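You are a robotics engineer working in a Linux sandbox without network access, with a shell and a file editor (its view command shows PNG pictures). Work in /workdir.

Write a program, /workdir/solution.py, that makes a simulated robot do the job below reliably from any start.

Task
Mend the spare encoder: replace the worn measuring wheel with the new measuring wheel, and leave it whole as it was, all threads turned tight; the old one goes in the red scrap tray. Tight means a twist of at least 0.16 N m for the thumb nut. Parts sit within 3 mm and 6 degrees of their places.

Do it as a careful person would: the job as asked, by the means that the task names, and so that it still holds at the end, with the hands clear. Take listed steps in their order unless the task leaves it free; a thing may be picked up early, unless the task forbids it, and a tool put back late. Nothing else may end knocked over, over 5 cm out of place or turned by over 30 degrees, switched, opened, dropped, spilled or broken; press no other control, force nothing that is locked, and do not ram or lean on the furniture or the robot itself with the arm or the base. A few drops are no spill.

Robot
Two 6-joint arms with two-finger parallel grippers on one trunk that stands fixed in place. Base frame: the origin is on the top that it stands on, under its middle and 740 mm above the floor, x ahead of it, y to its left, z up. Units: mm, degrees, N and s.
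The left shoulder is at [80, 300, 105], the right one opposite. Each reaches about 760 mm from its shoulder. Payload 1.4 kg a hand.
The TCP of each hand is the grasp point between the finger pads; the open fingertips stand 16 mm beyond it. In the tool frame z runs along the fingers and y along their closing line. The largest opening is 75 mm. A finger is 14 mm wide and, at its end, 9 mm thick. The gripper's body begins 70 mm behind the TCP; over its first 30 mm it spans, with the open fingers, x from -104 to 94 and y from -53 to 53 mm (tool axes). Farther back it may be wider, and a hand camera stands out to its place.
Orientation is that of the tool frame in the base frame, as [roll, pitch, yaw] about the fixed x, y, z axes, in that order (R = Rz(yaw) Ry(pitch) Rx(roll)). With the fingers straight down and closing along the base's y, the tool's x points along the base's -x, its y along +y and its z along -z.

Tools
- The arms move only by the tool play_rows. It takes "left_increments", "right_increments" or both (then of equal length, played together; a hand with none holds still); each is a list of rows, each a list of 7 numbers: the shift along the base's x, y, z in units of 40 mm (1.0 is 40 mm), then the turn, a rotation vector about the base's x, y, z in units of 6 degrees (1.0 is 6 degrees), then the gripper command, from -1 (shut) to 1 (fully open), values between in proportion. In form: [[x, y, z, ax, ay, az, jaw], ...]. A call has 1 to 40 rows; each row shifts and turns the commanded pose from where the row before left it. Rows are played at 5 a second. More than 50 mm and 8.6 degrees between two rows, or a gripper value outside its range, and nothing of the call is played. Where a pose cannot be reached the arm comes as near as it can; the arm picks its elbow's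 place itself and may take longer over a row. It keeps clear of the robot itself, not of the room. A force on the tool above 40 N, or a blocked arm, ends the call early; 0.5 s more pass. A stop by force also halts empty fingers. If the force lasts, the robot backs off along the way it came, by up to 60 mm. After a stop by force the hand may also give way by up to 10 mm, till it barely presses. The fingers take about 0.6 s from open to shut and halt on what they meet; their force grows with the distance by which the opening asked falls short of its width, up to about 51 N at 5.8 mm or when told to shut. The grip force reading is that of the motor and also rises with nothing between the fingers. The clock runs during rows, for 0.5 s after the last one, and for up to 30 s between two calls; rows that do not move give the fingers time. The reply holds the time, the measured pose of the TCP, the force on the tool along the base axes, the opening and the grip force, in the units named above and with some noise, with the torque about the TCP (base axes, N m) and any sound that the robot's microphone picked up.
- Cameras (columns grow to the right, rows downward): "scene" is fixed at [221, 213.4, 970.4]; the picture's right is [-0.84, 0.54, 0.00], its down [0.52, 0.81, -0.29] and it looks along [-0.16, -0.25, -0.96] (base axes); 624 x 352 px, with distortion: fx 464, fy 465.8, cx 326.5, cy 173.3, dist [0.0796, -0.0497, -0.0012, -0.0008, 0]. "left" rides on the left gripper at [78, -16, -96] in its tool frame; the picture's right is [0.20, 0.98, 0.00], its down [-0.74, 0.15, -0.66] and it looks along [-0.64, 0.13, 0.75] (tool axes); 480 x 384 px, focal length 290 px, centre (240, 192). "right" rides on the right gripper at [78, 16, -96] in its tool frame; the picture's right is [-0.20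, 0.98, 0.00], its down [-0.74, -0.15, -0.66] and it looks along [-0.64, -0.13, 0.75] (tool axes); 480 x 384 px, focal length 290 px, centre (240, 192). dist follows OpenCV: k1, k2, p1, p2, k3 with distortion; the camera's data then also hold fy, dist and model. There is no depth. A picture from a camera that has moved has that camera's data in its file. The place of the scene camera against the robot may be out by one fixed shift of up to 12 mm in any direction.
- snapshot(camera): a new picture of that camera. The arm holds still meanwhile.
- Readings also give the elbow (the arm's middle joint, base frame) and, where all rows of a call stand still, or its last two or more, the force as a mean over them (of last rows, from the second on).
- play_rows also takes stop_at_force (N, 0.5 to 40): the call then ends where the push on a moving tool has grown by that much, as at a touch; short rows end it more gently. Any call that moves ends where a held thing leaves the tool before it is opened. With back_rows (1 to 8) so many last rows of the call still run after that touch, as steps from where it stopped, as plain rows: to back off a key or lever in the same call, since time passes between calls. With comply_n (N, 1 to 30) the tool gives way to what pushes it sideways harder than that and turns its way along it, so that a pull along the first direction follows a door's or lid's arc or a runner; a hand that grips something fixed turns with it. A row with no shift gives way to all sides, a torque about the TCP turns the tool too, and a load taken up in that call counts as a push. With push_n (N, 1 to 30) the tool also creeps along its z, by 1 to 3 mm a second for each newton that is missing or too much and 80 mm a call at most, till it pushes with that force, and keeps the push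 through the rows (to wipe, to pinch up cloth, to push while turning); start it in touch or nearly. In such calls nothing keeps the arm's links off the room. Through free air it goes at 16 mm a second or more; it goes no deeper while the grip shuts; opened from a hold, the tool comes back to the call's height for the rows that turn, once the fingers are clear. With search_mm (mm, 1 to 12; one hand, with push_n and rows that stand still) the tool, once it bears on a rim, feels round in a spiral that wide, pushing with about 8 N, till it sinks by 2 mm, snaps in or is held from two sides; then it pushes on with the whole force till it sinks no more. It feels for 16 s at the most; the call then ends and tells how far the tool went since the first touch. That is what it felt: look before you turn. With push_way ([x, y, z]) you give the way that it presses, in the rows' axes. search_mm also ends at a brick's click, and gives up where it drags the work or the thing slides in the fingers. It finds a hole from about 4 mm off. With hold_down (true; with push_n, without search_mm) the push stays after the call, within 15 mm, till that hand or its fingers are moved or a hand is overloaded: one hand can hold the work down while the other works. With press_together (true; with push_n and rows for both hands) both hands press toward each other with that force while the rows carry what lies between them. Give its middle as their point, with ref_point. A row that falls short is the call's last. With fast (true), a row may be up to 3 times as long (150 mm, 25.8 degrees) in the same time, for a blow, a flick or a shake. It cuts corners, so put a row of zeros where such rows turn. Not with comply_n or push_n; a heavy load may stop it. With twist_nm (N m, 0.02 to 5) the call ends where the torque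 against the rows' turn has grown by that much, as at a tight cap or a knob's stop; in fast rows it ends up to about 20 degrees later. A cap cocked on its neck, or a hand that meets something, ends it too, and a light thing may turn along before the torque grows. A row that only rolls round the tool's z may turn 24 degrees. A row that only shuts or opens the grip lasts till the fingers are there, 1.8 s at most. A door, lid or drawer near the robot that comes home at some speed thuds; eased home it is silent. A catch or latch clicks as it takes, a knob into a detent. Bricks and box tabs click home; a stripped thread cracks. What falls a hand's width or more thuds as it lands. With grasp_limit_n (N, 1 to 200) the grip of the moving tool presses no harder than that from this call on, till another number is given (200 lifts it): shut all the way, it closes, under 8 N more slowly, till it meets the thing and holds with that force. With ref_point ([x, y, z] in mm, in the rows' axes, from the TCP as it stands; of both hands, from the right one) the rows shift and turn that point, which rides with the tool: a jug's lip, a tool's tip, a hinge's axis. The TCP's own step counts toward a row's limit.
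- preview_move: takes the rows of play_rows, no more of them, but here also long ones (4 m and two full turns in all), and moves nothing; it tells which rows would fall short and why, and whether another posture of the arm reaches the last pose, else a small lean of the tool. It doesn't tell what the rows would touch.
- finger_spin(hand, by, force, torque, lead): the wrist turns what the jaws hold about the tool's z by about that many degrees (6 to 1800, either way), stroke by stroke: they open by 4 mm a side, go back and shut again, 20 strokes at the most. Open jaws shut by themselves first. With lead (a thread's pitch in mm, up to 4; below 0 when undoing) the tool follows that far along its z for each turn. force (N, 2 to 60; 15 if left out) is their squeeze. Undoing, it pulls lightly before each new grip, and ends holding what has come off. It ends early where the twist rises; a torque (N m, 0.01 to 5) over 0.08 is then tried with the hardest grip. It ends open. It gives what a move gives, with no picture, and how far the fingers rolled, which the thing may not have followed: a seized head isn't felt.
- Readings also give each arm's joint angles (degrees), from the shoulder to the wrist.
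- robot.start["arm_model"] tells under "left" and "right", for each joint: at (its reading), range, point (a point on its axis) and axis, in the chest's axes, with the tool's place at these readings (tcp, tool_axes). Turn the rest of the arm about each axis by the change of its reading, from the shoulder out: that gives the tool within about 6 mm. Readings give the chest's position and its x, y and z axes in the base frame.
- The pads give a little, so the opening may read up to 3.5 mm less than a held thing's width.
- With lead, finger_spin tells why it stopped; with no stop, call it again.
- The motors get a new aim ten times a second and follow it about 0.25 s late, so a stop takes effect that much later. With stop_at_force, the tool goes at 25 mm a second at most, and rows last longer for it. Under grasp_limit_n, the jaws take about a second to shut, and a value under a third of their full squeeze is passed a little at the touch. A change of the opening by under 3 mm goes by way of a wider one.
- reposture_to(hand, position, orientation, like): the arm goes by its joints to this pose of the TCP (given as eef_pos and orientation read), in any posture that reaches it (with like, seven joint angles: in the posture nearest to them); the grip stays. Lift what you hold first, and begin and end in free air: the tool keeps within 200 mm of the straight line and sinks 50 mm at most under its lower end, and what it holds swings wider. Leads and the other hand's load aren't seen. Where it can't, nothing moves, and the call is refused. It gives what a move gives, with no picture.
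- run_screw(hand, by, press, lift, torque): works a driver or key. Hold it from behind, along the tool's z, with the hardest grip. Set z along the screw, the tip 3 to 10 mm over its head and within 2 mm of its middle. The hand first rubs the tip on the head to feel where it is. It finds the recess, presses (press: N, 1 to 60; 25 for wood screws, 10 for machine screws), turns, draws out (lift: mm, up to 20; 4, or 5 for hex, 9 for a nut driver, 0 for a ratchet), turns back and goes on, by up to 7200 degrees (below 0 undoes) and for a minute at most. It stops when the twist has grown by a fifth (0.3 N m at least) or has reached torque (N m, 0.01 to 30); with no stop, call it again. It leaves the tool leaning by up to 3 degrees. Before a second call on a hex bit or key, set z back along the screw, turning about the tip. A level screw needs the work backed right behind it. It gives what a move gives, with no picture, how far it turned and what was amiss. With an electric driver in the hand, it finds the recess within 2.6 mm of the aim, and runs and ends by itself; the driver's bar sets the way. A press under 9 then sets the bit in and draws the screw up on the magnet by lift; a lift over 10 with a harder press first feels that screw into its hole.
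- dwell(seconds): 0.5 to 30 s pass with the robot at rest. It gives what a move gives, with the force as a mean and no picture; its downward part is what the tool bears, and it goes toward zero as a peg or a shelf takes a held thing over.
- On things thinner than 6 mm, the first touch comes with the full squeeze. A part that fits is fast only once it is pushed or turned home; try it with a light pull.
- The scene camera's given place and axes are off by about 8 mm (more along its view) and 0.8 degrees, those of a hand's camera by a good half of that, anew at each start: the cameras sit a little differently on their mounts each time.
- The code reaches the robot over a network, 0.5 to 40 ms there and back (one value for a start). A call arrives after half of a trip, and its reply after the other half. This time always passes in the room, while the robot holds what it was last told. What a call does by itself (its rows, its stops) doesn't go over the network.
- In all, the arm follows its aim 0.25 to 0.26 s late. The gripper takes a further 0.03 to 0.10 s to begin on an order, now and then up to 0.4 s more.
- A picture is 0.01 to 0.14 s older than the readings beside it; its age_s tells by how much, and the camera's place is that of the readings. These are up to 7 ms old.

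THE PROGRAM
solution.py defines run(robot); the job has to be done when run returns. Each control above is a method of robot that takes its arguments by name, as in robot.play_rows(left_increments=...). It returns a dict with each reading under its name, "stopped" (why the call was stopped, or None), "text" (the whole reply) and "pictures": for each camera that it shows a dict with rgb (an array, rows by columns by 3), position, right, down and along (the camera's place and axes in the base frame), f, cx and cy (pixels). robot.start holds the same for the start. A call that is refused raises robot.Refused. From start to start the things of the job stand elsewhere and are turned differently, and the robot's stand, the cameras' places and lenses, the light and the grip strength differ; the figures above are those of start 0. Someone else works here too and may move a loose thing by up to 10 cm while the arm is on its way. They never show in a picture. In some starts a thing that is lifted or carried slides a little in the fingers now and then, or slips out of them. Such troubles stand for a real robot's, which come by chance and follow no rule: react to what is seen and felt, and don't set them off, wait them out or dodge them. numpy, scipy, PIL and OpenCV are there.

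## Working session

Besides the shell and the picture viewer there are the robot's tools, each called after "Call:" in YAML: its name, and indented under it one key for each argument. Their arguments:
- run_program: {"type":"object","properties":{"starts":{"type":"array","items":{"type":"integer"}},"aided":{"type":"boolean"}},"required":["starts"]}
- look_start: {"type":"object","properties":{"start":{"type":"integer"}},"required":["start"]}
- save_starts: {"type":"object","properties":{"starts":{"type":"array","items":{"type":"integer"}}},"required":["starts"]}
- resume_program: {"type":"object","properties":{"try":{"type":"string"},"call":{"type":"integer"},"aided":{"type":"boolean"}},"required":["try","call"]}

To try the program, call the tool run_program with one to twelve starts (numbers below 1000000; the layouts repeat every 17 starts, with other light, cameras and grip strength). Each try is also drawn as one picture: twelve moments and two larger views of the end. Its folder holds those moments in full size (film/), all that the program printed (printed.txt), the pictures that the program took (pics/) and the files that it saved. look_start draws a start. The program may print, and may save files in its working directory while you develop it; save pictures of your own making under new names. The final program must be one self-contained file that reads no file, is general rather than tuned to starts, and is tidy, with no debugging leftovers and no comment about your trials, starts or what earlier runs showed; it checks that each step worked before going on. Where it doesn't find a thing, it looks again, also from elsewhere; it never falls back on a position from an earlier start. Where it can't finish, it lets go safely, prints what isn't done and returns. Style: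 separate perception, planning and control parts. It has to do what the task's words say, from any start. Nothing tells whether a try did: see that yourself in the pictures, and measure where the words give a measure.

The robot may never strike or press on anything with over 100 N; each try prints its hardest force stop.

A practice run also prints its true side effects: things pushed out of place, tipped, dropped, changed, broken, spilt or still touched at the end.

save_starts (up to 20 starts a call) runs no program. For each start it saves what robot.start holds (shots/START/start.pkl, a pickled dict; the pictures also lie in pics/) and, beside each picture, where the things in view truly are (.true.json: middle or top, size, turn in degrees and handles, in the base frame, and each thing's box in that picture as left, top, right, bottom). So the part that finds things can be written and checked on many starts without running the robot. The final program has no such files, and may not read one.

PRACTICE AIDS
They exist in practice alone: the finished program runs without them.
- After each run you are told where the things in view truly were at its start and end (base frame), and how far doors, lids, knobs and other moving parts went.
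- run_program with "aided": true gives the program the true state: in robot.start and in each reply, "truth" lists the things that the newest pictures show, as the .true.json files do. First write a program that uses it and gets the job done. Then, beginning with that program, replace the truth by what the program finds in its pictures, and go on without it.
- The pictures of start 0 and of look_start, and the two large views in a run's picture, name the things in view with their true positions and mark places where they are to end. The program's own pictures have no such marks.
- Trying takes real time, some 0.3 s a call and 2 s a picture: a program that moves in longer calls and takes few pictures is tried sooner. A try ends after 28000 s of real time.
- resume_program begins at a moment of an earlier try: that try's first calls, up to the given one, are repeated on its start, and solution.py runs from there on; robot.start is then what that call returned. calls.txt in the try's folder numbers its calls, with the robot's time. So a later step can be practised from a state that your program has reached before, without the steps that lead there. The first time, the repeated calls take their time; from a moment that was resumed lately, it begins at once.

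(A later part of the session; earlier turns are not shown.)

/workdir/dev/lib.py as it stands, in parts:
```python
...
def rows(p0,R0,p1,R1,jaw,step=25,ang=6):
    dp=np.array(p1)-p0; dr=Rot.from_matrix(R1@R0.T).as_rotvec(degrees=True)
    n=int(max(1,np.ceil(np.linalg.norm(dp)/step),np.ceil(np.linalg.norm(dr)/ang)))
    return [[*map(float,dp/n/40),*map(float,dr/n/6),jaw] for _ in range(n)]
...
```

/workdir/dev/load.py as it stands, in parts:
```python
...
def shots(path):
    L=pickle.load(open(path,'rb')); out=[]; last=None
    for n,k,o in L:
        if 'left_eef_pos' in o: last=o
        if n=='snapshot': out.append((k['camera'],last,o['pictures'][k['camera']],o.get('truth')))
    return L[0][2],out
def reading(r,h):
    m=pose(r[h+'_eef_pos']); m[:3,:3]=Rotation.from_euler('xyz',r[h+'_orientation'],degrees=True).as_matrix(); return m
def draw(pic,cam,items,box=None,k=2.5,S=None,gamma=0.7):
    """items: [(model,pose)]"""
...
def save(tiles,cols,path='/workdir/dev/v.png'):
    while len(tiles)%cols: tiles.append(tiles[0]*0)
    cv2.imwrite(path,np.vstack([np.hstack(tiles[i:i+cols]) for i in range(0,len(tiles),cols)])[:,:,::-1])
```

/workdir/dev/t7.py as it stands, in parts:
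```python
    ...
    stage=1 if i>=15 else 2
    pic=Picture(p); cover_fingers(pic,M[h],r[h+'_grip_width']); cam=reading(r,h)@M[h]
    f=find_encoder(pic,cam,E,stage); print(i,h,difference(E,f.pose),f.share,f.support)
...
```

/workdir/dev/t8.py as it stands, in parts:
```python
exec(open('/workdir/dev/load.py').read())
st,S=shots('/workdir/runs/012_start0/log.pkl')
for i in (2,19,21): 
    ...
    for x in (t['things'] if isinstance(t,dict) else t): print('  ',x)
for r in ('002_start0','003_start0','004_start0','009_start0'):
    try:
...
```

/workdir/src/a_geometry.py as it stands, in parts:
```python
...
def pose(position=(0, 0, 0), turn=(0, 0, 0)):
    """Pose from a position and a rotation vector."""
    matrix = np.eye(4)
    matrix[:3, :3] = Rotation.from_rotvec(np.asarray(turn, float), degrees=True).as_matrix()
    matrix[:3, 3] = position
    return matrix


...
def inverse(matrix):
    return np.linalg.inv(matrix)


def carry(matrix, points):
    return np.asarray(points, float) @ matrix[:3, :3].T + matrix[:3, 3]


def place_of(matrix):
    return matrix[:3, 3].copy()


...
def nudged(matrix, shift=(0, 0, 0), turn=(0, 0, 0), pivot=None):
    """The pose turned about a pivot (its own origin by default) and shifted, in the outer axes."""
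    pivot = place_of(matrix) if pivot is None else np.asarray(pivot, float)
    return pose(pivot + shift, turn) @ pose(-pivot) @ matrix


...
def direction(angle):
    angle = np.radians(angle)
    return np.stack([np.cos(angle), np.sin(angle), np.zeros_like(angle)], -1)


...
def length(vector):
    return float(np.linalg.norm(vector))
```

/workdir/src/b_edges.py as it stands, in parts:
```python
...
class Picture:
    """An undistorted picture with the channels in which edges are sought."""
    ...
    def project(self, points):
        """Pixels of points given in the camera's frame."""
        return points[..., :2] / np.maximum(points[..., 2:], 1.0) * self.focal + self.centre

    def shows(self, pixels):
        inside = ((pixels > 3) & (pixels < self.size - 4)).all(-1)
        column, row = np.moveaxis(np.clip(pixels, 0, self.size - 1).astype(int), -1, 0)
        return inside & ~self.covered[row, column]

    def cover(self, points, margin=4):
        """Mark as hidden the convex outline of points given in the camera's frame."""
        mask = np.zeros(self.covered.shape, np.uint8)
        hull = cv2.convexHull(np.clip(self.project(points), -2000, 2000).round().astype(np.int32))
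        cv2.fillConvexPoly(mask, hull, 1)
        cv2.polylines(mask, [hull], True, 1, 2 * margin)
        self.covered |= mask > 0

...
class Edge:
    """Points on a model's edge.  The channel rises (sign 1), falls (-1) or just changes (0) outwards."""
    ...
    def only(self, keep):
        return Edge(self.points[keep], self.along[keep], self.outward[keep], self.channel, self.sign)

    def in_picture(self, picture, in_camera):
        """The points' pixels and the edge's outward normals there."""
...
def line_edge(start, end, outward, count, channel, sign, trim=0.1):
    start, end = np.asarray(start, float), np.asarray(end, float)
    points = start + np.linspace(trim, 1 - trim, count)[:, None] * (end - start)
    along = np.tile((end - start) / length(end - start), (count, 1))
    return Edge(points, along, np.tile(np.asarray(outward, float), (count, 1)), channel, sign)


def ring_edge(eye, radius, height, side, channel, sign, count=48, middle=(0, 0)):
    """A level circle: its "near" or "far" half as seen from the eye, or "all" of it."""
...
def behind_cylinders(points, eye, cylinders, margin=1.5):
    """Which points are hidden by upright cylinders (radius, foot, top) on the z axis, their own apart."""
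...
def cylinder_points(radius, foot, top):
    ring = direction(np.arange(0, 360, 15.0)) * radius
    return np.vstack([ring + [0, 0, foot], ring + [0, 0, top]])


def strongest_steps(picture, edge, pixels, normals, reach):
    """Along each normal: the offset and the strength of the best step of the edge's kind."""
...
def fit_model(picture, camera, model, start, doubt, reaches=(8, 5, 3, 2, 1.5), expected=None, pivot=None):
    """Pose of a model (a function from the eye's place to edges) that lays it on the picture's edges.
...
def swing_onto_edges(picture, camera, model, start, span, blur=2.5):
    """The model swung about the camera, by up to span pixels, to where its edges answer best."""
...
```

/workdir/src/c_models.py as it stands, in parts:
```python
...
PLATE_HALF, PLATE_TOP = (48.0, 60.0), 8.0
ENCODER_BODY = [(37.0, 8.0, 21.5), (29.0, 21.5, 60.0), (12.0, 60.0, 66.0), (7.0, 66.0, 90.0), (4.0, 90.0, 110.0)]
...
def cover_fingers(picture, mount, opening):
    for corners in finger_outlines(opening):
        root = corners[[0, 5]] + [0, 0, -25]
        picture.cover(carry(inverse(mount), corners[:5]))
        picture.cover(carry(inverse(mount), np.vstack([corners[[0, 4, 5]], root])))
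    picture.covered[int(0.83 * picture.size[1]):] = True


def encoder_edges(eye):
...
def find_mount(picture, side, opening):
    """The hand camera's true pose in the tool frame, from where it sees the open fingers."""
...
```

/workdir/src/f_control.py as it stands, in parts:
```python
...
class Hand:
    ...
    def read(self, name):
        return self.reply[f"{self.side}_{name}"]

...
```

View /workdir/dev/m0.png

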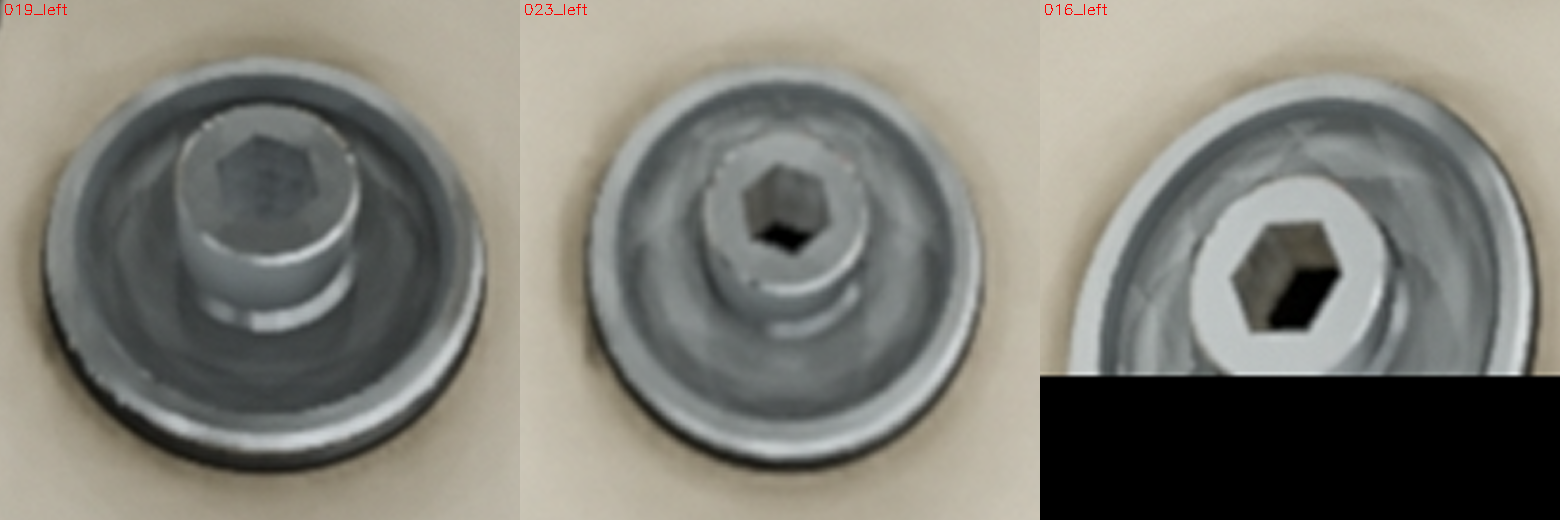

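```bash
cd /workdir && cat > dev/geo.py <<'E'
# joint fit of ring radii/heights and camera poses; bodies sit at their true places
exec(open('/workdir/dev/load.py').read())
from scipy.optimize import least_squares
from scipy.sparse import lil_matrix
def hexe(af,z,ang,ch,sg,n=5):
    out=[]
    for k in range(6):
        o=direction(np.float64(ang+60*k)); a=direction(np.float64(ang+60*k+90))*af/2*np.tan(np.pi/6); m=o*af/2+[0,0,z]
        out.append(line_edge(m-a,m+a,o,n,ch,sg,0.2))
    return out
def cat(es): return Edge(np.vstack([e.points for e in es]),np.vstack([e.along for e in es]),np.vstack([e.outward for e in es]),es[0].channel,es[0].sign)
P=dict( # name: r,z
 plate_near=[0,0],plate_far=[0.3,8],fl_far=[37.3,21.5],fl_near=[36.8,8],scr_near=[5,8],scr_far=[4.6,10],scr_xy=[39,51],
 cap_far=[29,58],boss_near=[18,58.5],collar_near=[9.5,66],tip=[3.2,110],
 w_in=[27.5,10],w_hub=[12,23],w_hex=[6.7,24],w_out=[31,10],n_in=[27.5,10],n_out=[31,10],n_tyre=[32,4],n_rim=[31,8],n_hex=[6.7,24],
 wa_far=[15,9.5],wa_near=[15,0.5],nut_far=[15.85,21],nut_near=[16.3,8])
def body(kind,eye,P,solids):
    R=lambda n,side,ch,sg,c=48,mid=(0,0): (n,ring_edge(eye,P[n][0],P[n][1],'all',ch,sg,c,mid),ring_mask(eye,P0[n][0],side,c,np.array(mid) if mid==(0,0) else np.sign(mid)*P0['scr_xy']))
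    es=[]
    if kind.startswith('enc'):
        for axis,sign in ((0,1),(0,-1),(1,1),(1,-1)):
            o,a=np.eye(3)[axis]*sign,np.eye(3)[1-axis]*PLATE_HALF[1-axis]; n='plate_near' if eye[axis]*sign>PLATE_HALF[axis] else 'plate_far'
            m=o*(PLATE_HALF[axis]+P[n][0])+[0,0,P[n][1]]; es.append((n,line_edge(m-a,m+a,o,24,'blue',-1,0.05),np.ones(24,bool)))
        es+=[R('fl_far','far','blue',1),R('fl_near','near','blue',1)]
        for sx in (1,-1):
            for sy in (1,-1):
                mid=(sx*P['scr_xy'][0],sy*P['scr_xy'][1]); es+=[R('scr_near','near','blue',1,10,mid),R('scr_far','far','blue',1,10,mid)]
        if kind=='enc0': es+=[R('cap_far','far','blue',1),R('collar_near','near','light',-1,24)]
    if kind=='worn': es+=[R('w_in','all','light',1),R('w_hub','near','light',-1,24),('w_hex',cat(hexe(2*P['w_hex'][0],P['w_hex'][1],HEX,'light',1)),np.ones(30,bool))]
    if kind=='new': es+=[R('n_in','all','light',1),R('n_out','far','blue',-1),R('n_tyre','near','light',1),R('n_rim','near','light',-1),('n_hex',cat(hexe(2*P['n_hex'][0],P['n_hex'][1],HEX,'light',1)),np.ones(30,bool))]
    if kind=='washer': es+=[R('wa_far','far','gold',-1,32),R('wa_near','near','gold',-1,32)]
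    if kind=='nut': es+=[R('nut_far','far','light',1,32),R('nut_near','near','light',1,32)]
    return es
def ring_mask(eye,r,side,c,mid):
    o=direction(np.arange(c)*360/c); f=o[:,:2]@(eye[:2]-mid)-r
    return {'near':f>0,'far':f<=0,'all':np.ones(c,bool)}[side]
import copy,sys
P0=copy.deepcopy(P); HEX=float(sys.argv[1]) if len(sys.argv)>1 else 0
SOL={'worn':[(32,0,10),(12,10,24)],'new':[(32,0,10),(12,10,24)],'washer':[(15,0,10)],'nut':[(10,0,8),(17,8,21)]}
KIND={'new m':'new','clamp':'washer','thumb':'nut','worn ':'worn'}
pics=[]
for run in ('012_start0','004_start0','009_start0'):
    st,S=shots(f'/workdir/runs/{run}/log.pkl')
    M={h:find_mount(Picture(st['pictures'][h]),h,75).pose for h in ('left','right')}
    for i,(h,r,p,t) in enumerate(S):
        if h=='scene' or (run[:3]=='004' and i%2): continue
        t=t['things'] if isinstance(t,dict) else t
        pic=Picture(p); cover_fingers(pic,M[h],r[h+'_grip_width']); cam=reading(r,h)@M[h]; E=pose((130,30,0))
        B=[]; sol=list(ENCODER_BODY); stage=0; held=False
        for x in t:
            k=KIND.get(x['name'][:5])
            if not k: continue
            c=np.array(x['centre']); foot=c[2]-x['size'][2]/2; on=length(c[:2]-[130,30])<2 and min(abs(foot-z) for z in (66,90,100))<0.8
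            if on: sol+=[(a,b+round(foot-.1),c_+round(foot-.1)) for a,b,c_ in SOL[k]]; stage+=1
            if on or foot<0.8: B.append((k,pose((c[0],c[1],round(foot-.1)),(0,0,x['yaw'])),on))
            elif foot>8:
                held=True
                for s in SOL[k]: pic.cover(carry(inverse(cam),cylinder_points(*s)*1.15+place_of(reading(r,h))*[1,1,0]+[0,0,foot]))
        if held: continue
        m0=lambda eye:[e.only(~behind_cylinders(e.points,eye,sol)) for e in encoder_edges(eye)]
        s0=swing_onto_edges(pic,cam,m0,E,60); f=fit_model(pic,cam,m0,s0,(12,12,12,3,3,4),(14,10,6,4,2.5,1.5,1.5),E,place_of(cam))
        if f.support<40 or f.share<0.8: continue
        pics.append(dict(pic=pic,cam=E@inverse(f.pose)@cam,B=[('enc0' if stage==0 else 'enc',E,True)]+B,sol=sol,name=(run[:3],i)))
print(len(pics))
def items(q,P):
    for bi,(k,T,on) in enumerate(q['B']):
        eye=carry(inverse(T),place_of(q['cam0']))
        for ei,(n,e,m) in enumerate(body(k,eye,P,None)): yield (bi,ei),k,T,on,n,e,m
names=list(P)
for it,reach in enumerate((4,3,2,1.5)):
    for q in pics:
        q['cam0']=q['cam']; q['m']={}; rows=[]
        Pd=[copy.deepcopy(P) for _ in range(2)]
        for n in P: Pd[0][n][0]+=0.01; Pd[1][n][1]+=0.01
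        Pd[0]['scr_xy']=Pd[1]['scr_xy']=P['scr_xy']
        for (key,k,T,on,n,e,m),a,b in zip(items(q,P),items(q,Pd[0]),items(q,Pd[1])):
            w=carry(T,e.points); eye=place_of(q['cam'])
            m=m&~behind_cylinders(w-[130,30,0],eye-[130,30,0],q['sol'])
            if not on: m&=~behind_cylinders(e.points,carry(inverse(T),eye),SOL[k])
            if n[2:]=='hex' and on: continue
            px,nr=e.in_picture(q['pic'],inverse(q['cam'])@T); m&=q['pic'].shows(px)&(carry(inverse(q['cam']),w)[:,2]<330)
            if not m.any(): continue
            off,stg=strongest_steps(q['pic'],e.only(m),px[m],nr[m],reach)
            for j,o,s in zip(np.flatnonzero(m),off,stg):
                rows.append((names.index(n),key[0],s,*w[j],*(px[j]+nr[j]*o),*nr[j],*(T[:3,:3]@(a[5].points[j]-e.points[j])*100),*(T[:3,:3]@(b[5].points[j]-e.points[j])*100),*(np.sign(e.points[j,:2]) if n[:3]=='scr' else (0,0))))
        q['rows']=np.array(rows)
    # linear system: 2 per name, 6 per picture, 2 per loose body and run
    NP=2*len(names); loose={}
    for q in pics:
        for bi,(k,T,on) in enumerate(q['B']):
            if bi: loose.setdefault((q['name'][0],k,tuple(T[:2,3].round(-1))),len(loose))
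    N=NP+6*len(pics)+2*len(loose); Js=[];rs=[];ids=[]
    for qi,q in enumerate(pics):
        A=q['rows']; A=A[A[:,2]>0.08]; w,tg,nr=A[:,3:6],A[:,6:8],A[:,8:10]; ic=inverse(q['cam'])
        g=lambda w,ic=ic:((q['pic'].project(carry(ic,w))-tg)*nr).sum(1); r0=g(w); J=np.zeros((len(A),N)); ar=np.arange(len(A)); ni=A[:,0].astype(int)
        J[ar,2*ni]=(g(w+0.01*A[:,10:13])-r0)*100; J[ar,2*ni+1]=(g(w+0.01*A[:,13:16])-r0)*100
        dx=[(g(w+0.01*np.eye(3)[a])-r0)*100 for a in (0,1)]
        for a in (0,1): J[:,2*names.index('scr_xy')+a]=dx[a]*A[:,16+a]
        for bi,(k,T,on) in enumerate(q['B']):
            if bi:
                li=loose[(q['name'][0],k,tuple(T[:2,3].round(-1)))]
                for a in (0,1): J[:,NP+6*len(pics)+2*li+a]=dx[a]*(A[:,1]==bi)
        for a in range(6):
            d=np.eye(6)[a]*0.01; J[:,NP+6*qi+a]=(g(w,inverse(nudged(q['cam'],d[:3],d[3:])))-r0)*100
        Js.append(J);rs.append(r0);ids.append(ni)
    J=np.vstack(Js);r=np.concatenate(rs);ni=np.concatenate(ids); pr=np.r_[np.full(NP,1/1.0**2),np.full(6*len(pics),1e-2),np.full(2*len(loose),1/0.4**2)]
    for n,a in (('plate_near',0),('plate_near',1),('wa_far',0),('fl_near',1),('scr_near',1)): pr[2*names.index(n)+a]=1/0.03**2
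    cur=np.r_[np.array([np.subtract(P[n],P0[n]) for n in names]).ravel(),np.zeros(N-NP)]; x=np.zeros(N)
    for _ in range(6):
        W=1/((reach/4)**2+(r+J@x)**2)/2; H=J.T@(J*W[:,None])+np.diag(pr); x=-np.linalg.solve(H,J.T@(W*r)+pr*cur)
    for i,n in enumerate(names): P[n]=[P[n][0]+x[2*i],P[n][1]+x[2*i+1]]
    for qi,q in enumerate(pics): d=x[NP+6*qi:NP+6*qi+6]; q['cam']=nudged(q['cam'],d[:3],d[3:])
res=r+J@x; sd=np.sqrt(np.diag(np.linalg.inv(H))); allr=np.vstack([q['rows'] for q in pics])
for i,n in enumerate(names):
    k=ni==i; tot=(allr[:,0]==i).sum()
    print(f'{n:12s} {P[n][0]:6.2f} {P[n][1]:6.2f} sd {sd[2*i]:.2f} {sd[2*i+1]:.2f} n {tot} good {(np.abs(res[k])<0.7).sum()/max(tot,1):.2f} mad {np.median(np.abs(res[k])) if k.any() else 0:.2f} strength {np.median(allr[allr[:,0]==i,2]) if tot else 0:.2f}')
print({k:x[NP+6*len(pics)+2*i:][:2].round(2) for k,i in loose.items()})
pickle.dump([(q['name'],q['cam']) for q in pics],open('/workdir/dev/cams.pkl','wb'))
E
time python3 dev/geo.py 0; python3 dev/geo.py 30 | grep hex
```

```text
Traceback (most recent call last):
  File "/workdir/dev/geo.py", line 44, in <module>
    M={h:find_mount(Picture(st['pictures'][h]),h,75).pose for h in ('left','right')}
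                            ~~~~~~~~~~~~~~^^^
KeyError: 'left'

real	0m7.331s
user	0m6.565s
sys	0m0.708s
Traceback (most recent call last):
  File "/workdir/dev/geo.py", line 44, in <module>
    M={h:find_mount(Picture(st['pictures'][h]),h,75).pose for h in ('left','right')}
                            ~~~~~~~~~~~~~~^^^
KeyError: 'left'
```

```bash
cd /workdir && python3 - <<'E'
s=open('dev/geo.py').read()
s=s.replace("    M={h:find_mount(","    if run[:3]=='012': M={h:find_mount(")
open('dev/geo.py','w').write(s)
E
time python3 dev/geo.py 0; python3 dev/geo.py 30 | grep hex
```

```text
31
plate_near    -0.04   0.01 sd 0.03 0.03 n 363 good 0.89 mad 0.18 strength 0.58
plate_far      0.15   5.81 sd 0.05 0.15 n 1249 good 0.97 mad 0.12 strength 0.66
fl_far        37.15  19.50 sd 0.05 0.23 n 266 good 0.80 mad 0.32 strength 0.64
fl_near       36.87   8.00 sd 0.03 0.03 n 447 good 0.99 mad 0.15 strength 0.63
scr_near       4.21   8.02 sd 0.04 0.03 n 296 good 0.88 mad 0.28 strength 0.66
scr_far        4.92  10.42 sd 0.05 0.18 n 379 good 0.84 mad 0.28 strength 0.39
scr_xy        38.57  50.54 sd 0.04 0.04 n 0 good 0.00 mad 0.00 strength 0.00
cap_far       28.86  51.66 sd 0.08 0.27 n 258 good 0.40 mad 0.43 strength 0.11
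boss_near     18.00  58.50 sd 1.00 1.00 n 0 good 0.00 mad 0.00 strength 0.00
collar_near   10.33  63.33 sd 0.06 0.19 n 123 good 0.93 mad 0.14 strength 1.09
tip            3.20 110.00 sd 1.00 1.00 n 0 good 0.00 mad 0.00 strength 0.00
w_in          26.70   9.73 sd 0.03 0.16 n 708 good 0.97 mad 0.11 strength 0.71
w_hub         12.35  21.60 sd 0.09 0.24 n 69 good 0.84 mad 0.15 strength 0.72
w_hex          6.70  24.00 sd 1.00 1.00 n 0 good 0.00 mad 0.00 strength 0.00
w_out         31.00  10.00 sd 1.00 1.00 n 0 good 0.00 mad 0.00 strength 0.00
n_in          26.49  10.11 sd 0.03 0.21 n 480 good 0.98 mad 0.11 strength 0.72
n_out         30.70   8.57 sd 0.07 0.25 n 244 good 0.90 mad 0.22 strength 0.15
n_tyre        31.55   2.96 sd 0.07 0.24 n 242 good 0.98 mad 0.19 strength 0.77
n_rim         30.56   7.83 sd 0.07 0.24 n 248 good 0.94 mad 0.23 strength 1.16
n_hex          6.00  22.31 sd 0.02 0.21 n 391 good 1.00 mad 0.11 strength 1.33
wa_far        14.97   7.09 sd 0.03 0.28 n 154 good 0.84 mad 0.22 strength 0.49
wa_near       15.57  -1.41 sd 0.89 0.38 n 10 good 0.90 mad 0.16 strength 1.34
nut_far       15.57  19.47 sd 0.06 0.19 n 367 good 0.93 mad 0.10 strength 1.02
nut_near      16.35   6.33 sd 0.54 0.33 n 23 good 0.61 mad 0.25 strength 0.57
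{('012', 'new', (np.float64(150.0), np.float64(180.0))): array([0.43, 0.8 ]), ('012', 'washer', (np.float64(130.0), np.float64(30.0))): array([-0.81,  0.31]), ('012', 'nut', (np.float64(130.0), np.float64(30.0))): array([-0.13,  0.06]), ('012', 'worn', (np.float64(130.0), np.float64(30.0))): array([-0.05,  0.03]), ('012', 'nut', (np.float64(260.0), np.float64(110.0))): array([0.59, 0.33]), ('012', 'washer', (np.float64(280.0), np.float64(190.0))): array([0.36, 0.69]), ('004', 'new', (np.float64(150.0), np.float64(180.0))): array([0.56, 0.88]), ('004', 'washer', (np.float64(130.0), np.float64(30.0))): array([-0.17, -0.13]), ('004', 'nut', (np.float64(130.0), np.float64(30.0))): array([0.04, 0.13]), ('004', 'worn', (np.float64(130.0), np.float64(30.0))): array([0.04, 0.05])}
w_hex          6.70  24.00 sd 1.00 1.00 n 0 good 0.00 mad 0.00 strength 0.00
n_hex          6.13  22.35 sd 0.03 0.21 n 390 good 0.83 mad 0.31 strength 1.16
real	0m16.261s
user	0m16.844s
sys	0m0.732s
```

```bash
cd /workdir && python3 - <<'E'
s=open('dev/geo.py').read()
s=s.replace("(('plate_near',0),('plate_near',1),('wa_far',0),('fl_near',1),('scr_near',1))","(('n_hex',1),('wa_far',0),('w_hex',1))")
s=s.replace("if n[2:]=='hex' and on: continue","if n[2:]=='hex' and on and len(q['sol'])>7: continue")
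s=s.replace("np.full(2*len(loose),1/0.4**2)]","np.repeat([1/(0.05 if k[2]==(130,30) and k[1]!='washer' else 0.3)**2 for k in loose],2)]")
s=s.replace("w_hex=[6.7,24]","w_hex=[6.0,24]").replace("n_hex=[6.7,24]","n_hex=[6.0,24]").replace("_in=[27.5,10]","_in=[26.6,11.5]")
open('dev/geo.py','w').write(s)
E
time python3 dev/geo.py 0
```

```text
31
plate_near    -0.54   3.16 sd 0.07 0.26 n 363 good 0.93 mad 0.17 strength 0.58
plate_far     -0.36   8.43 sd 0.06 0.15 n 1264 good 0.97 mad 0.12 strength 0.66
fl_far        36.78  21.91 sd 0.06 0.24 n 252 good 0.79 mad 0.33 strength 0.64
fl_near       36.47  10.55 sd 0.05 0.19 n 446 good 0.99 mad 0.16 strength 0.62
scr_near       4.61  12.08 sd 0.05 0.19 n 302 good 0.93 mad 0.17 strength 0.64
scr_far        4.89  13.02 sd 0.05 0.19 n 379 good 0.85 mad 0.28 strength 0.39
scr_xy        38.14  50.10 sd 0.05 0.06 n 0 good 0.00 mad 0.00 strength 0.00
cap_far       28.69  53.61 sd 0.07 0.27 n 261 good 0.38 mad 0.48 strength 0.12
boss_near     18.00  58.50 sd 1.00 1.00 n 0 good 0.00 mad 0.00 strength 0.00
collar_near   10.18  65.47 sd 0.06 0.20 n 123 good 0.96 mad 0.16 strength 1.12
tip            3.20 110.00 sd 1.00 1.00 n 0 good 0.00 mad 0.00 strength 0.00
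w_in          26.42  11.86 sd 0.03 0.11 n 714 good 0.96 mad 0.11 strength 0.71
w_hub         12.12  23.49 sd 0.08 0.20 n 184 good 0.34 mad 0.23 strength 0.32
w_hex          6.23  23.99 sd 0.04 0.03 n 117 good 0.81 mad 0.13 strength 0.67
w_out         31.00  10.00 sd 1.00 1.00 n 0 good 0.00 mad 0.00 strength 0.00
n_in          26.34  11.86 sd 0.03 0.07 n 494 good 0.98 mad 0.10 strength 0.72
n_out         30.52  10.26 sd 0.07 0.13 n 242 good 0.93 mad 0.22 strength 0.15
n_tyre        31.40   4.81 sd 0.07 0.14 n 245 good 0.99 mad 0.20 strength 0.77
n_rim         30.39   9.57 sd 0.06 0.14 n 249 good 0.93 mad 0.24 strength 1.16
n_hex          5.97  24.00 sd 0.02 0.03 n 398 good 1.00 mad 0.10 strength 1.32
wa_far        14.97   7.91 sd 0.03 0.16 n 155 good 0.85 mad 0.21 strength 0.50
wa_near       13.97   0.50 sd 0.07 0.16 n 294 good 0.68 mad 0.45 strength 1.24
nut_far       15.46  20.94 sd 0.05 0.14 n 370 good 0.94 mad 0.12 strength 1.03
nut_near      15.86   8.17 sd 0.06 0.15 n 346 good 0.82 mad 0.22 strength 0.67
{('012', 'new', (np.float64(150.0), np.float64(180.0))): array([ 0.57, -0.05]), ('012', 'washer', (np.float64(130.0), np.float64(30.0))): array([-0.15,  0.08]), ('012', 'nut', (np.float64(130.0), np.float64(30.0))): array([-0.01, -0.  ]), ('012', 'worn', (np.float64(130.0), np.float64(30.0))): array([0.02, 0.04]), ('012', 'nut', (np.float64(260.0), np.float64(110.0))): array([ 0.33, -0.07]), ('012', 'washer', (np.float64(280.0), np.float64(190.0))): array([0.55, 0.4 ]), ('004', 'new', (np.float64(150.0), np.float64(180.0))): array([ 0.54, -0.06]), ('004', 'washer', (np.float64(130.0), np.float64(30.0))): array([-0.32, -0.07]), ('004', 'nut', (np.float64(130.0), np.float64(30.0))): array([ 0.01, -0.01]), ('004', 'worn', (np.float64(130.0), np.float64(30.0))): array([0.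  , 0.02])}
real	0m16.259s
user	0m16.926s
sys	0m0.639s
```

```bash
cd /workdir && sed -i "s/(('n_hex',1),('wa_far',0),('w_hex',1))/(('n_hex',1),('w_hex',1))/" dev/geo.py && python3 dev/geo.py 0 | grep "wa_\|nut_" | head -4; cat > dev/t9.py <<'E'
exec(open('/workdir/dev/load.py').read())
st,S=shots('/workdir/runs/012_start0/log.pkl')
C=dict(pickle.load(open('/workdir/dev/cams.pkl','rb'))); E=pose((130,30,0)); tiles=[]
def hexe(af,z,n=6):
    out=[]
    for k in range(6):
        o=direction(np.float64(-90+60*k)); a=direction(np.float64(60*k))*af/2*np.tan(np.pi/6); m=o*af/2+[0,0,z]
        out.append(line_edge(m-a,m+a,o,n,'light',1,0.0))
    return out
for (run,i),cam in C.items():
    if run!='012' or i<26: continue
    pic=Picture(S[i][2]); c=pic.project(carry(inverse(cam),[130,30,88]))
    m=lambda eye: hexe(11,66)+hexe(11,88)+[ring_edge(eye,3.1,110,'all','light',1,16)]
    tiles.append(draw(pic,cam,[(m,E)],box=(c[0],c[1],36),S=430)); print(i)
save(tiles[:8],4)
E
python3 dev/t9.py | xargs
```

```text
wa_far        14.40   8.79 sd 0.09 0.19 n 157 good 0.92 mad 0.13 strength 0.50
wa_near       13.96   0.43 sd 0.07 0.16 n 294 good 0.62 mad 0.41 strength 1.23
nut_far       15.46  20.93 sd 0.05 0.14 n 370 good 0.94 mad 0.11 strength 1.03
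nut_near      15.85   8.13 sd 0.06 0.15 n 346 good 0.82 mad 0.23 strength 0.67
26 27 28 29 30 31 32 33 34 35 36
```

View /workdir/dev/v.png

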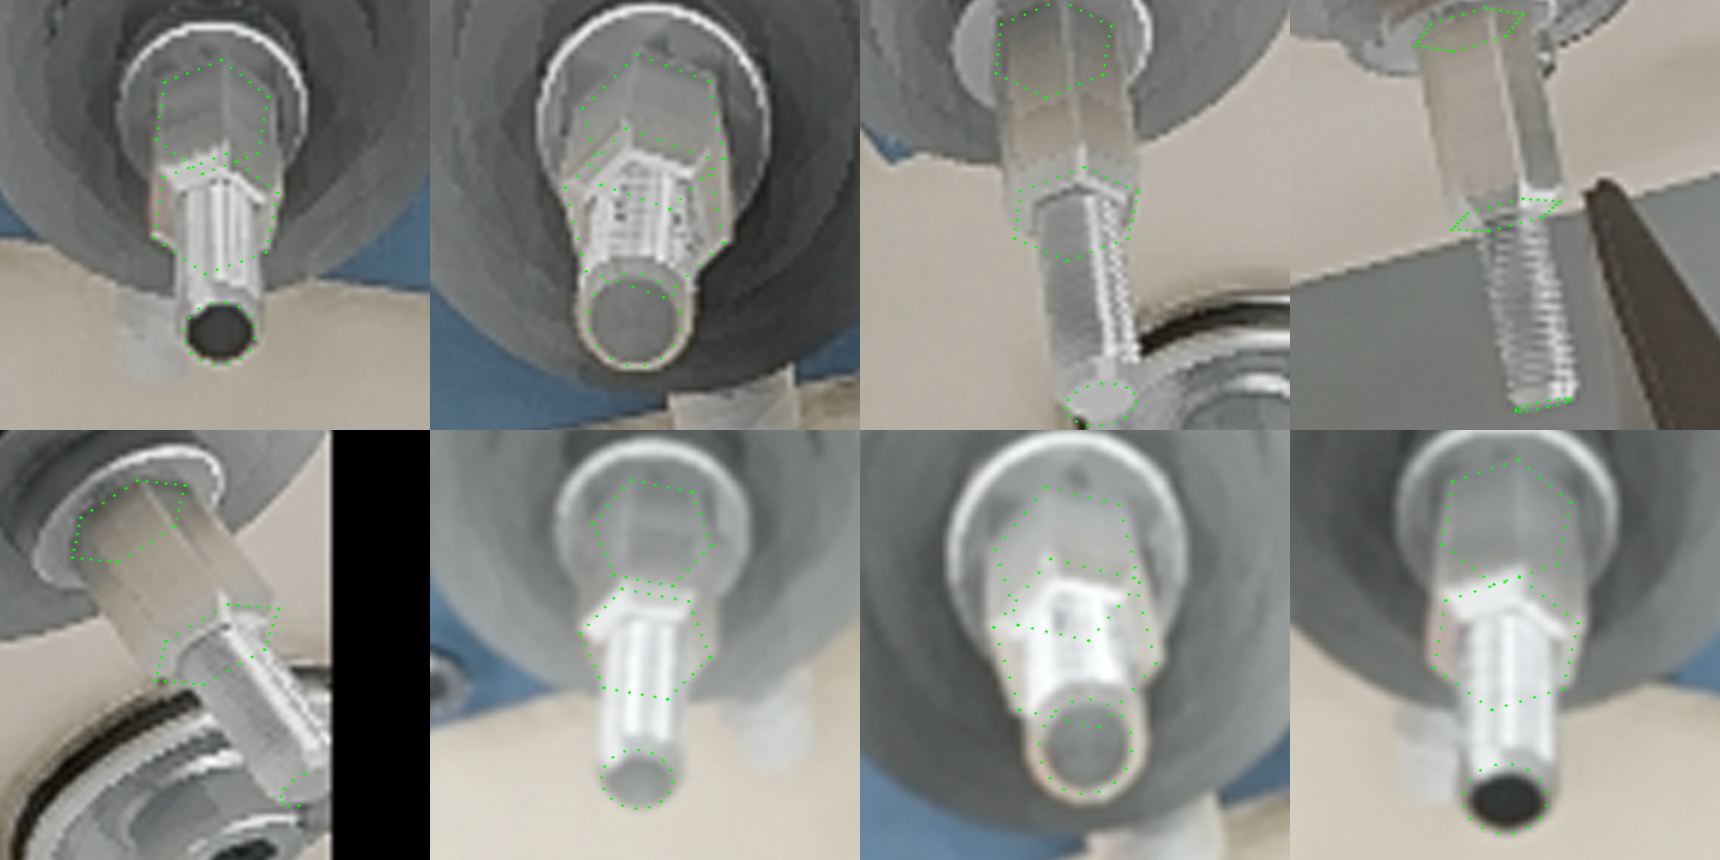

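```bash
cd /workdir && sed -n '6,20p;122,135p;146,173p;193,210p' runs/012_start0/trace.txt | cut -c1-185
```

```text
5 look<fix left new m [151, 184, 12] y-57 t0; clamp [130, 30, 95] y-90 t0; thumb [130, 30, 111] y-90 t0; worn  [130, 30, 78] y-90 t0
## fix [ 0.9  0.4 -0.7  0.4 -0.7 -0.4] 0.91 95
6  t8.9 l d[ -2.5   1.8 -27.3  -0.2  -0.5  -0.1] p[130.9, 29.3, 123.6] o[-179.3, 0.6, 75.7] F[0.4, -2.6, 1.9] Mz0.04 w46.3 g0.0 
7 settle t9.7 l d[-1.4  0.3 -0.7 -0.  -0.1 -0.2] p[129.1, 29.1, 123.4] o[-179.3, 0.6, 75.4] F[0.8, -1.3, 1.7] Mz-0.02 w46.3 g0.0 
8 grip t11.3 l d[ 0.  0.  0. -0. -0.  0.] p[129.2, 29.1, 123.4] o[-179.4, 0.5, 75.4] F[1.4, -2.8, 2.2] Mz0.01 w31.9 g51.3 
9  t15.0 l d[  1.4  -0.3  11.7   1.5   1.  120.2] p[130.8, 30.0, 124.5] o[179.0, -0.5, -166.0] F[1.2, -1.1, -3.6] Mz-0.14 w31.9 g51.4 
## 0 rise 1.1
10  t15.7 l d[  0.    0.  -10.6   0.   -0.   -0. ] p[131.4, 29.7, 123.7] o[-179.9, -0.3, -165.3] F[2.7, -5.9, 5.0] Mz-0.1 w31.9 g51.0 
11 grip t17.7 l d[ 0.  0.  0. -0. -0.  0.] p[131.0, 29.8, 123.6] o[-180.0, -0.3, -165.5] F[-0.8, 1.0, -0.2] Mz0.01 w45.9 g0.1 
12  t21.2 l d[   0.     0.     0.    -1.5   -0.9 -120. ] p[130.4, 27.4, 122.4] o[-179.7, 0.6, 76.0] F[1.4, 0.1, 0.2] Mz0.1 w45.9 g0.1 
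13 grip t22.9 l d[ 0.  0.  0. -0. -0.  0.] p[129.3, 28.1, 122.2] o[-179.2, 0.7, 76.0] F[0.6, -2.4, 1.9] Mz0.08 w31.9 g50.8 
14  t26.6 l d[  0.    0.   11.    1.5   0.9 120. ] p[132.4, 30.4, 123.1] o[178.8, 0.0, -166.0] F[0.5, 0.1, -4.9] Mz-0.05 w31.9 g50.4 
## 1 rise 0.9
15  t27.3 l d[  0.    0.  -10.6   0.   -0.   -0. ] p[132.6, 29.9, 122.6] o[179.7, 0.1, -165.5] F[3.6, -7.2, 3.8] Mz-0.09 w31.9 g50.9 
16 grip t28.4 l d[ 0.  0.  0. -0. -0.  0.] p[131.3, 31.1, 122.4] o[179.8, 0.1, -164.9] F[1.7, -3.6, 1.7] Mz-0.05 w46.1 g0.1 
101 look left new m [151, 184, 12] y-57 t0; clamp [130, 30, 95] y-90 t0; thumb [127, 30, 131] y27 t2; worn  [130, 30, 78] y-90 t0
102 park t207.1 l d[ 130.    80.  -106.     1.3   -2.5  -60. ] p[260.4, 109.5, 44.7] o[-179.7, 1.0, 135.8] F[0.3, -1.5, 2.3] Mz0.08 w32.1 g50.3 
103 look<park left new m [151, 184, 12] y-57 t0; thumb [259, 111, 38] y-32 t1; worn  [130, 30, 78] y-90 t0
104 lower<park t207.9 l d[ 0.  0. -4. -0. -0.  0.] p[260.1, 109.2, 40.5] o[-179.7, 0.9, 135.9] F[0.3, -0.4, 1.6] Mz0.03 w32.1 g50.1 
105 lower<park t208.6 l d[ 0.1  0.2 -4.  -0.  -0.  -0. ] p[260.9, 109.0, 36.9] o[-179.7, 1.0, 135.9] F[0.2, -0.4, 2.7] Mz0.03 w32.1 g51.6 
106 lower<park t209.3 l d[-0.2  0.2 -4.  -0.  -0.  -0. ] p[260.2, 109.2, 33.2] o[-179.8, 1.0, 135.6] F[2.2, -2.0, 1.6] Mz0.09 w32.1 g51.0 
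107 lower<park t210.0 l d[ 0.1  0.2 -4.  -0.   0.   0.1] p[260.4, 109.6, 29.7] o[-179.7, 1.0, 135.7] F[0.1, -0.2, 1.6] Mz0.04 w32.1 g50.9 
108 lower<park t210.8 l d[ 0.  -0.  -4.  -0.  -0.   0.1] p[260.8, 109.4, 25.9] o[-179.7, 1.0, 135.7] F[2.2, -1.8, 1.8] Mz0.06 w32.1 g51.0 
109 lower<park t211.5 l d[-0.2  0.  -4.  -0.  -0.   0.1] p[260.1, 109.5, 21.8] o[-179.7, 1.0, 135.7] F[0.2, -0.3, 1.0] Mz0.05 w32.1 g50.5 
110 lower<park t212.2 l d[ 0.1  0.  -4.  -0.  -0.   0.1] p[259.9, 109.9, 17.1] o[-179.6, 0.9, 135.8] F[-2.9, 1.3, 2.1] Mz-0.01 w32.1 g50.8 
111 lower<park t212.9 l d[ 0.2 -0.2 -4.  -0.  -0.1  0. ] p[260.0, 109.9, 16.8] o[-179.6, 0.9, 135.8] F[-1.0, -0.6, 6.1] Mz0.04 w32.1 g51.4 
112 lower<park t213.7 l d[ 0.  0. -4. -0. -0.  0.] p[260.0, 109.8, 16.8] o[-179.6, 0.9, 135.8] F[-1.3, -1.5, 6.6] Mz0.05 w32.1 g50.5 
## touch True [260.9 110.2  16.1]
113 relax<park t214.4 l d[ 0.7 -0.2 10.1 -0.1 -0.6  0.2] p[260.0, 110.2, 17.4] o[-179.7, 0.9, 135.8] F[0.0, 0.2, 0.4] Mz0.01 w32.1 g51.4 
123  t222.1 l d[  1.8  -0.5 -19.9   0.1   0.6   0.2] p[132.7, 29.1, 128.7] o[-179.2, -0.3, 150.4] F[-0.1, -0.7, 1.6] Mz-0.01 w48.1 g0.1 
124 look<fix left new m [151, 184, 12] y-57 t0; clamp [130, 30, 95] y-90 t0; thumb [259, 112, 11] y-32 t0; worn  [130, 30, 78] y-90 t0
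## fix [-2.1  1.  -0.8  0.6 -1.5 -0.8] 0.95 96
125  t223.2 l d[  1.3  -0.1 -17.   -0.2   0.1   0.2] p[133.0, 28.4, 111.1] o[-178.9, -0.2, 150.6] F[-0.8, 1.5, 1.0] Mz0.03 w48.1 g0.0 
126 settle t223.9 l d[-0.7  0.5 -1.9  0.3  0.6  0.2] p[131.9, 29.3, 109.7] o[-179.0, -0.7, 150.7] F[1.3, -2.5, 1.9] Mz-0.06 w48.1 g0.1 
127 settle t224.7 l d[ 0.2 -0.3 -0.8 -0.   0.3  0.1] p[131.7, 29.9, 108.3] o[-178.8, -1.2, 150.9] F[-1.2, 2.3, 0.2] Mz-0.09 w48.1 g0.2 
128 settle t225.4 l d[ 0.3 -0.7  0.4 -0.1 -0.1 -0.1] p[131.9, 30.0, 108.3] o[-178.7, -1.2, 150.9] F[-1.4, 1.3, 0.5] Mz-0.01 w48.1 g0.0 
129 settle t226.1 l d[ 0.2 -0.8  0.4  0.  -0.2 -0.1] p[131.9, 29.6, 107.2] o[-178.9, -1.4, 150.9] F[-1.0, 2.5, -0.8] Mz0.0 w48.1 g0.0 
130 settle t226.8 l d[ 0.2 -0.5  1.2 -0.2 -0.2 -0. ] p[131.8, 29.2, 107.4] o[-178.9, -1.3, 150.9] F[-1.5, 2.6, -1.0] Mz-0.01 w48.1 g0.1 
131 settle t227.6 l d[ 0.3 -0.2  1.1 -0.2 -0.2 -0. ] p[132.5, 28.6, 107.5] o[-178.8, -1.2, 150.9] F[-2.7, 4.6, -2.9] Mz0.02 w48.1 g0.0 
132 settle t228.3 l d[-0.3  0.3  1.  -0.1 -0.1 -0.1] p[132.0, 28.3, 107.7] o[-178.8, -1.2, 150.9] F[-1.5, 1.8, -2.7] Mz0.01 w48.1 g0.1 
133 settle t229.1 l d[ 0.1  0.5  0.8 -0.1 -0.1 -0.1] p[132.2, 28.2, 107.8] o[-178.8, -1.0, 150.8] F[0.8, -0.4, -1.0] Mz0.0 w48.1 g0.1 
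134 grip t230.2 l d[ 0.  0.  0.  0.  0. -0.] p[131.6, 28.2, 107.9] o[-178.9, -1.0, 150.7] F[-0.6, 3.6, 0.1] Mz-0.02 w26.7 g50.8 
135 look left new m [151, 184, 12] y-57 t0; clamp [130, 30, 95] y-99 t0; thumb [259, 112, 11] y-32 t0; worn  [130, 30, 78] y-90 t0
136  t231.8 l d[-0.2  1.2 29.7  0.3  0.   0. ] p[132.2, 29.3, 134.6] o[-179.1, -1.3, 150.7] F[-1.1, 1.7, -3.2] Mz-0.01 w26.7 g50.5 
137 look left new m [151, 184, 12] y-57 t0; clamp [129, 31, 122] y-99 t0; thumb [259, 112, 11] y-32 t0; worn  [130, 30, 78] y-90 t0
138 park t235.3 l d[ 150.   160.  -102.    -0.9   -0.9    0. ] p[283.6, 189.3, 41.6] o[-178.9, 0.9, 151.1] F[1.1, -0.7, 1.8] Mz0.02 w26.7 g51.0 
139 look<park left new m [151, 184, 12] y-57 t0; clamp [281, 191, 32] y-99 t2; thumb [259, 112, 11] y-32 t0; worn  [130, 30, 78] y-90 t0
140 lower<park t236.1 l d[ 0.  0. -4.  0.  0. -0.] p[282.8, 189.7, 37.1] o[-178.9, 0.7, 151.1] F[-3.1, 0.8, 0.9] Mz0.0 w26.7 g51.3 
141 lower<park t236.8 l d[ 0.4 -0.2 -4.  -0.  -0.1 -0. ] p[284.7, 188.7, 33.4] o[-178.9, 0.9, 151.1] F[-0.4, -0.1, 1.3] Mz0.03 w26.7 g51.0 
142 lower<park t237.5 l d[-0.5  0.3 -4.   0.   0.  -0. ] p[283.1, 189.4, 29.1] o[-178.9, 0.8, 151.1] F[0.1, -0.2, 1.4] Mz0.02 w26.7 g51.0 
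143 lower<park t238.2 l d[ 0.2 -0.1 -4.  -0.  -0.  -0. ] p[284.0, 189.2, 25.1] o[-178.9, 0.8, 151.1] F[1.1, -1.1, 0.9] Mz0.07 w26.7 g50.9 
144 lower<park t239.0 l d[-0.2  0.1 -4.  -0.  -0.  -0. ] p[284.2, 188.7, 21.3] o[-178.9, 0.8, 151.1] F[0.2, -0.6, 2.1] Mz0.04 w26.7 g50.6 
145 lower<park t239.7 l d[-0.3  0.3 -4.  -0.  -0.  -0. ] p[283.6, 188.5, 16.9] o[-178.9, 0.8, 151.1] F[3.2, -0.8, 2.2] Mz-0.03 w26.7 g50.8 
146 lower<park t240.4 l d[ 0.   0.4 -4.  -0.  -0.  -0. ] p[284.0, 189.3, 16.0] o[-178.9, 0.8, 151.1] F[-1.5, -0.6, 4.9] Mz0.07 w26.7 g50.5 
147 lower<park t241.1 l d[ 0.  0. -4.  0.  0. -0.] p[284.0, 189.2, 15.8] o[-178.9, 0.8, 151.1] F[1.6, -1.0, 8.8] Mz-0.04 w26.7 g51.1 
## touch True [281.9 190.2  15. ]
148 relax<park t241.8 l d[ 2.3 -0.6  9.   0.3 -0.5  0.3] p[283.9, 189.4, 16.4] o[-179.0, 0.8, 151.1] F[-1.9, -0.4, 0.1] Mz0.0 w26.7 g50.7 
165 look<fix right new m [151, 184, 12] y-57 t0; clamp [281, 190, 5] y-98 t0; thumb [259, 112, 11] y-32 t0; worn  [130, 30, 78] y-90 t0
## fix [-2.   8.5 -0.4  1.6  2.4 -3.8] 0.71 85
166  t262.0 r d[ -1.5   0.7 -37.5  -0.5  -0.3   1.7] p[133.2, 23.8, 100.8] o[-178.3, 2.2, -156.5] F[2.3, 3.7, 3.3] Mz-0.03 w44.8 g0.0 
167 settle t262.8 r d[-0.9 -1.8 -4.3 -0.7  0.2  0.2] p[132.7, 22.0, 97.5] o[-177.8, 1.6, -156.5] F[0.7, 4.2, 4.4] Mz-0.05 w44.8 g0.0 
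168 settle t263.5 r d[-0.5 -0.4 -1.7 -0.1 -0.1  0.2] p[132.2, 22.0, 97.2] o[-177.9, 1.6, -156.5] F[1.0, 4.2, 6.4] Mz-0.04 w44.8 g0.1 
169 settle t264.2 r d[-0.1 -0.4 -1.5 -0.2 -0.1  0.2] p[132.4, 22.1, 97.3] o[-177.9, 1.6, -156.1] F[2.1, 3.8, 5.3] Mz-0.07 w44.8 g0.1 
170 settle t264.9 r d[-0.3 -0.5 -0.5 -0.2 -0.1 -0.1] p[132.4, 22.1, 97.2] o[-177.9, 1.7, -156.1] F[1.7, 2.9, 4.8] Mz-0.06 w44.8 g0.1 
171 settle t265.7 r d[-0.3 -0.5  0.  -0.2 -0.  -0.1] p[132.4, 22.1, 97.2] o[-177.9, 1.7, -156.1] F[2.7, 4.3, 7.4] Mz-0.04 w44.8 g0.1 
172 settle t266.4 r d[-0.3 -0.5  0.  -0.2 -0.  -0.1] p[132.3, 22.0, 97.2] o[-177.9, 1.7, -156.1] F[2.3, 2.9, 6.4] Mz-0.05 w44.8 g0.1 
173 settle t267.1 r d[-0.2 -0.4  0.  -0.2 -0.  -0.1] p[132.3, 22.0, 97.2] o[-177.8, 1.8, -156.2] F[2.8, 1.8, 5.6] Mz0.02 w44.8 g0.0 
174 settle t267.8 r d[-0.2 -0.4  0.  -0.2  0.1 -0. ] p[132.3, 21.9, 97.3] o[-177.8, 1.9, -156.2] F[3.2, 3.5, 6.2] Mz0.03 w44.8 g0.1 
175 look<fix right new m [151, 184, 12] y-57 t0; clamp [281, 190, 5] y-98 t0; thumb [259, 112, 11] y-32 t0; worn  [130, 30, 78] y-90 t1
## fix [-8.3  8.6 -2.1  1.5 -1.2 -3.7] 0.89 100
176 grip t269.0 r d[ 0.  0.  0. -0. -0.  0.] p[131.8, 20.4, 97.5] o[-177.5, 1.6, -156.1] F[2.1, 2.0, 6.2] Mz0.05 w23.2 g50.9 
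177 look right new m [151, 184, 12] y-57 t0; clamp [281, 190, 5] y-98 t0; thumb [259, 112, 11] y-32 t0; worn  [130, 30, 78] y-89 t1
178  t271.8 r d[ 9.1  4.5 39.7  1.9  3.8 -0.4] p[136.9, 19.8, 124.7] o[-178.8, -1.5, -156.2] F[-2.8, -4.5, -2.4] Mz-0.01 w23.2 g51.1 
179 look right new m [151, 184, 12] y-57 t0; clamp [281, 190, 5] y-98 t0; thumb [259, 112, 11] y-32 t0; worn  [133, 30, 105] y-88 t2
180  t273.1 r d[ 0.  0. 23.  0. -0. -0.] p[137.3, 19.8, 149.0] o[-179.0, -1.3, -156.1] F[-3.2, -6.0, -4.5] Mz-0.02 w23.2 g50.5 
```

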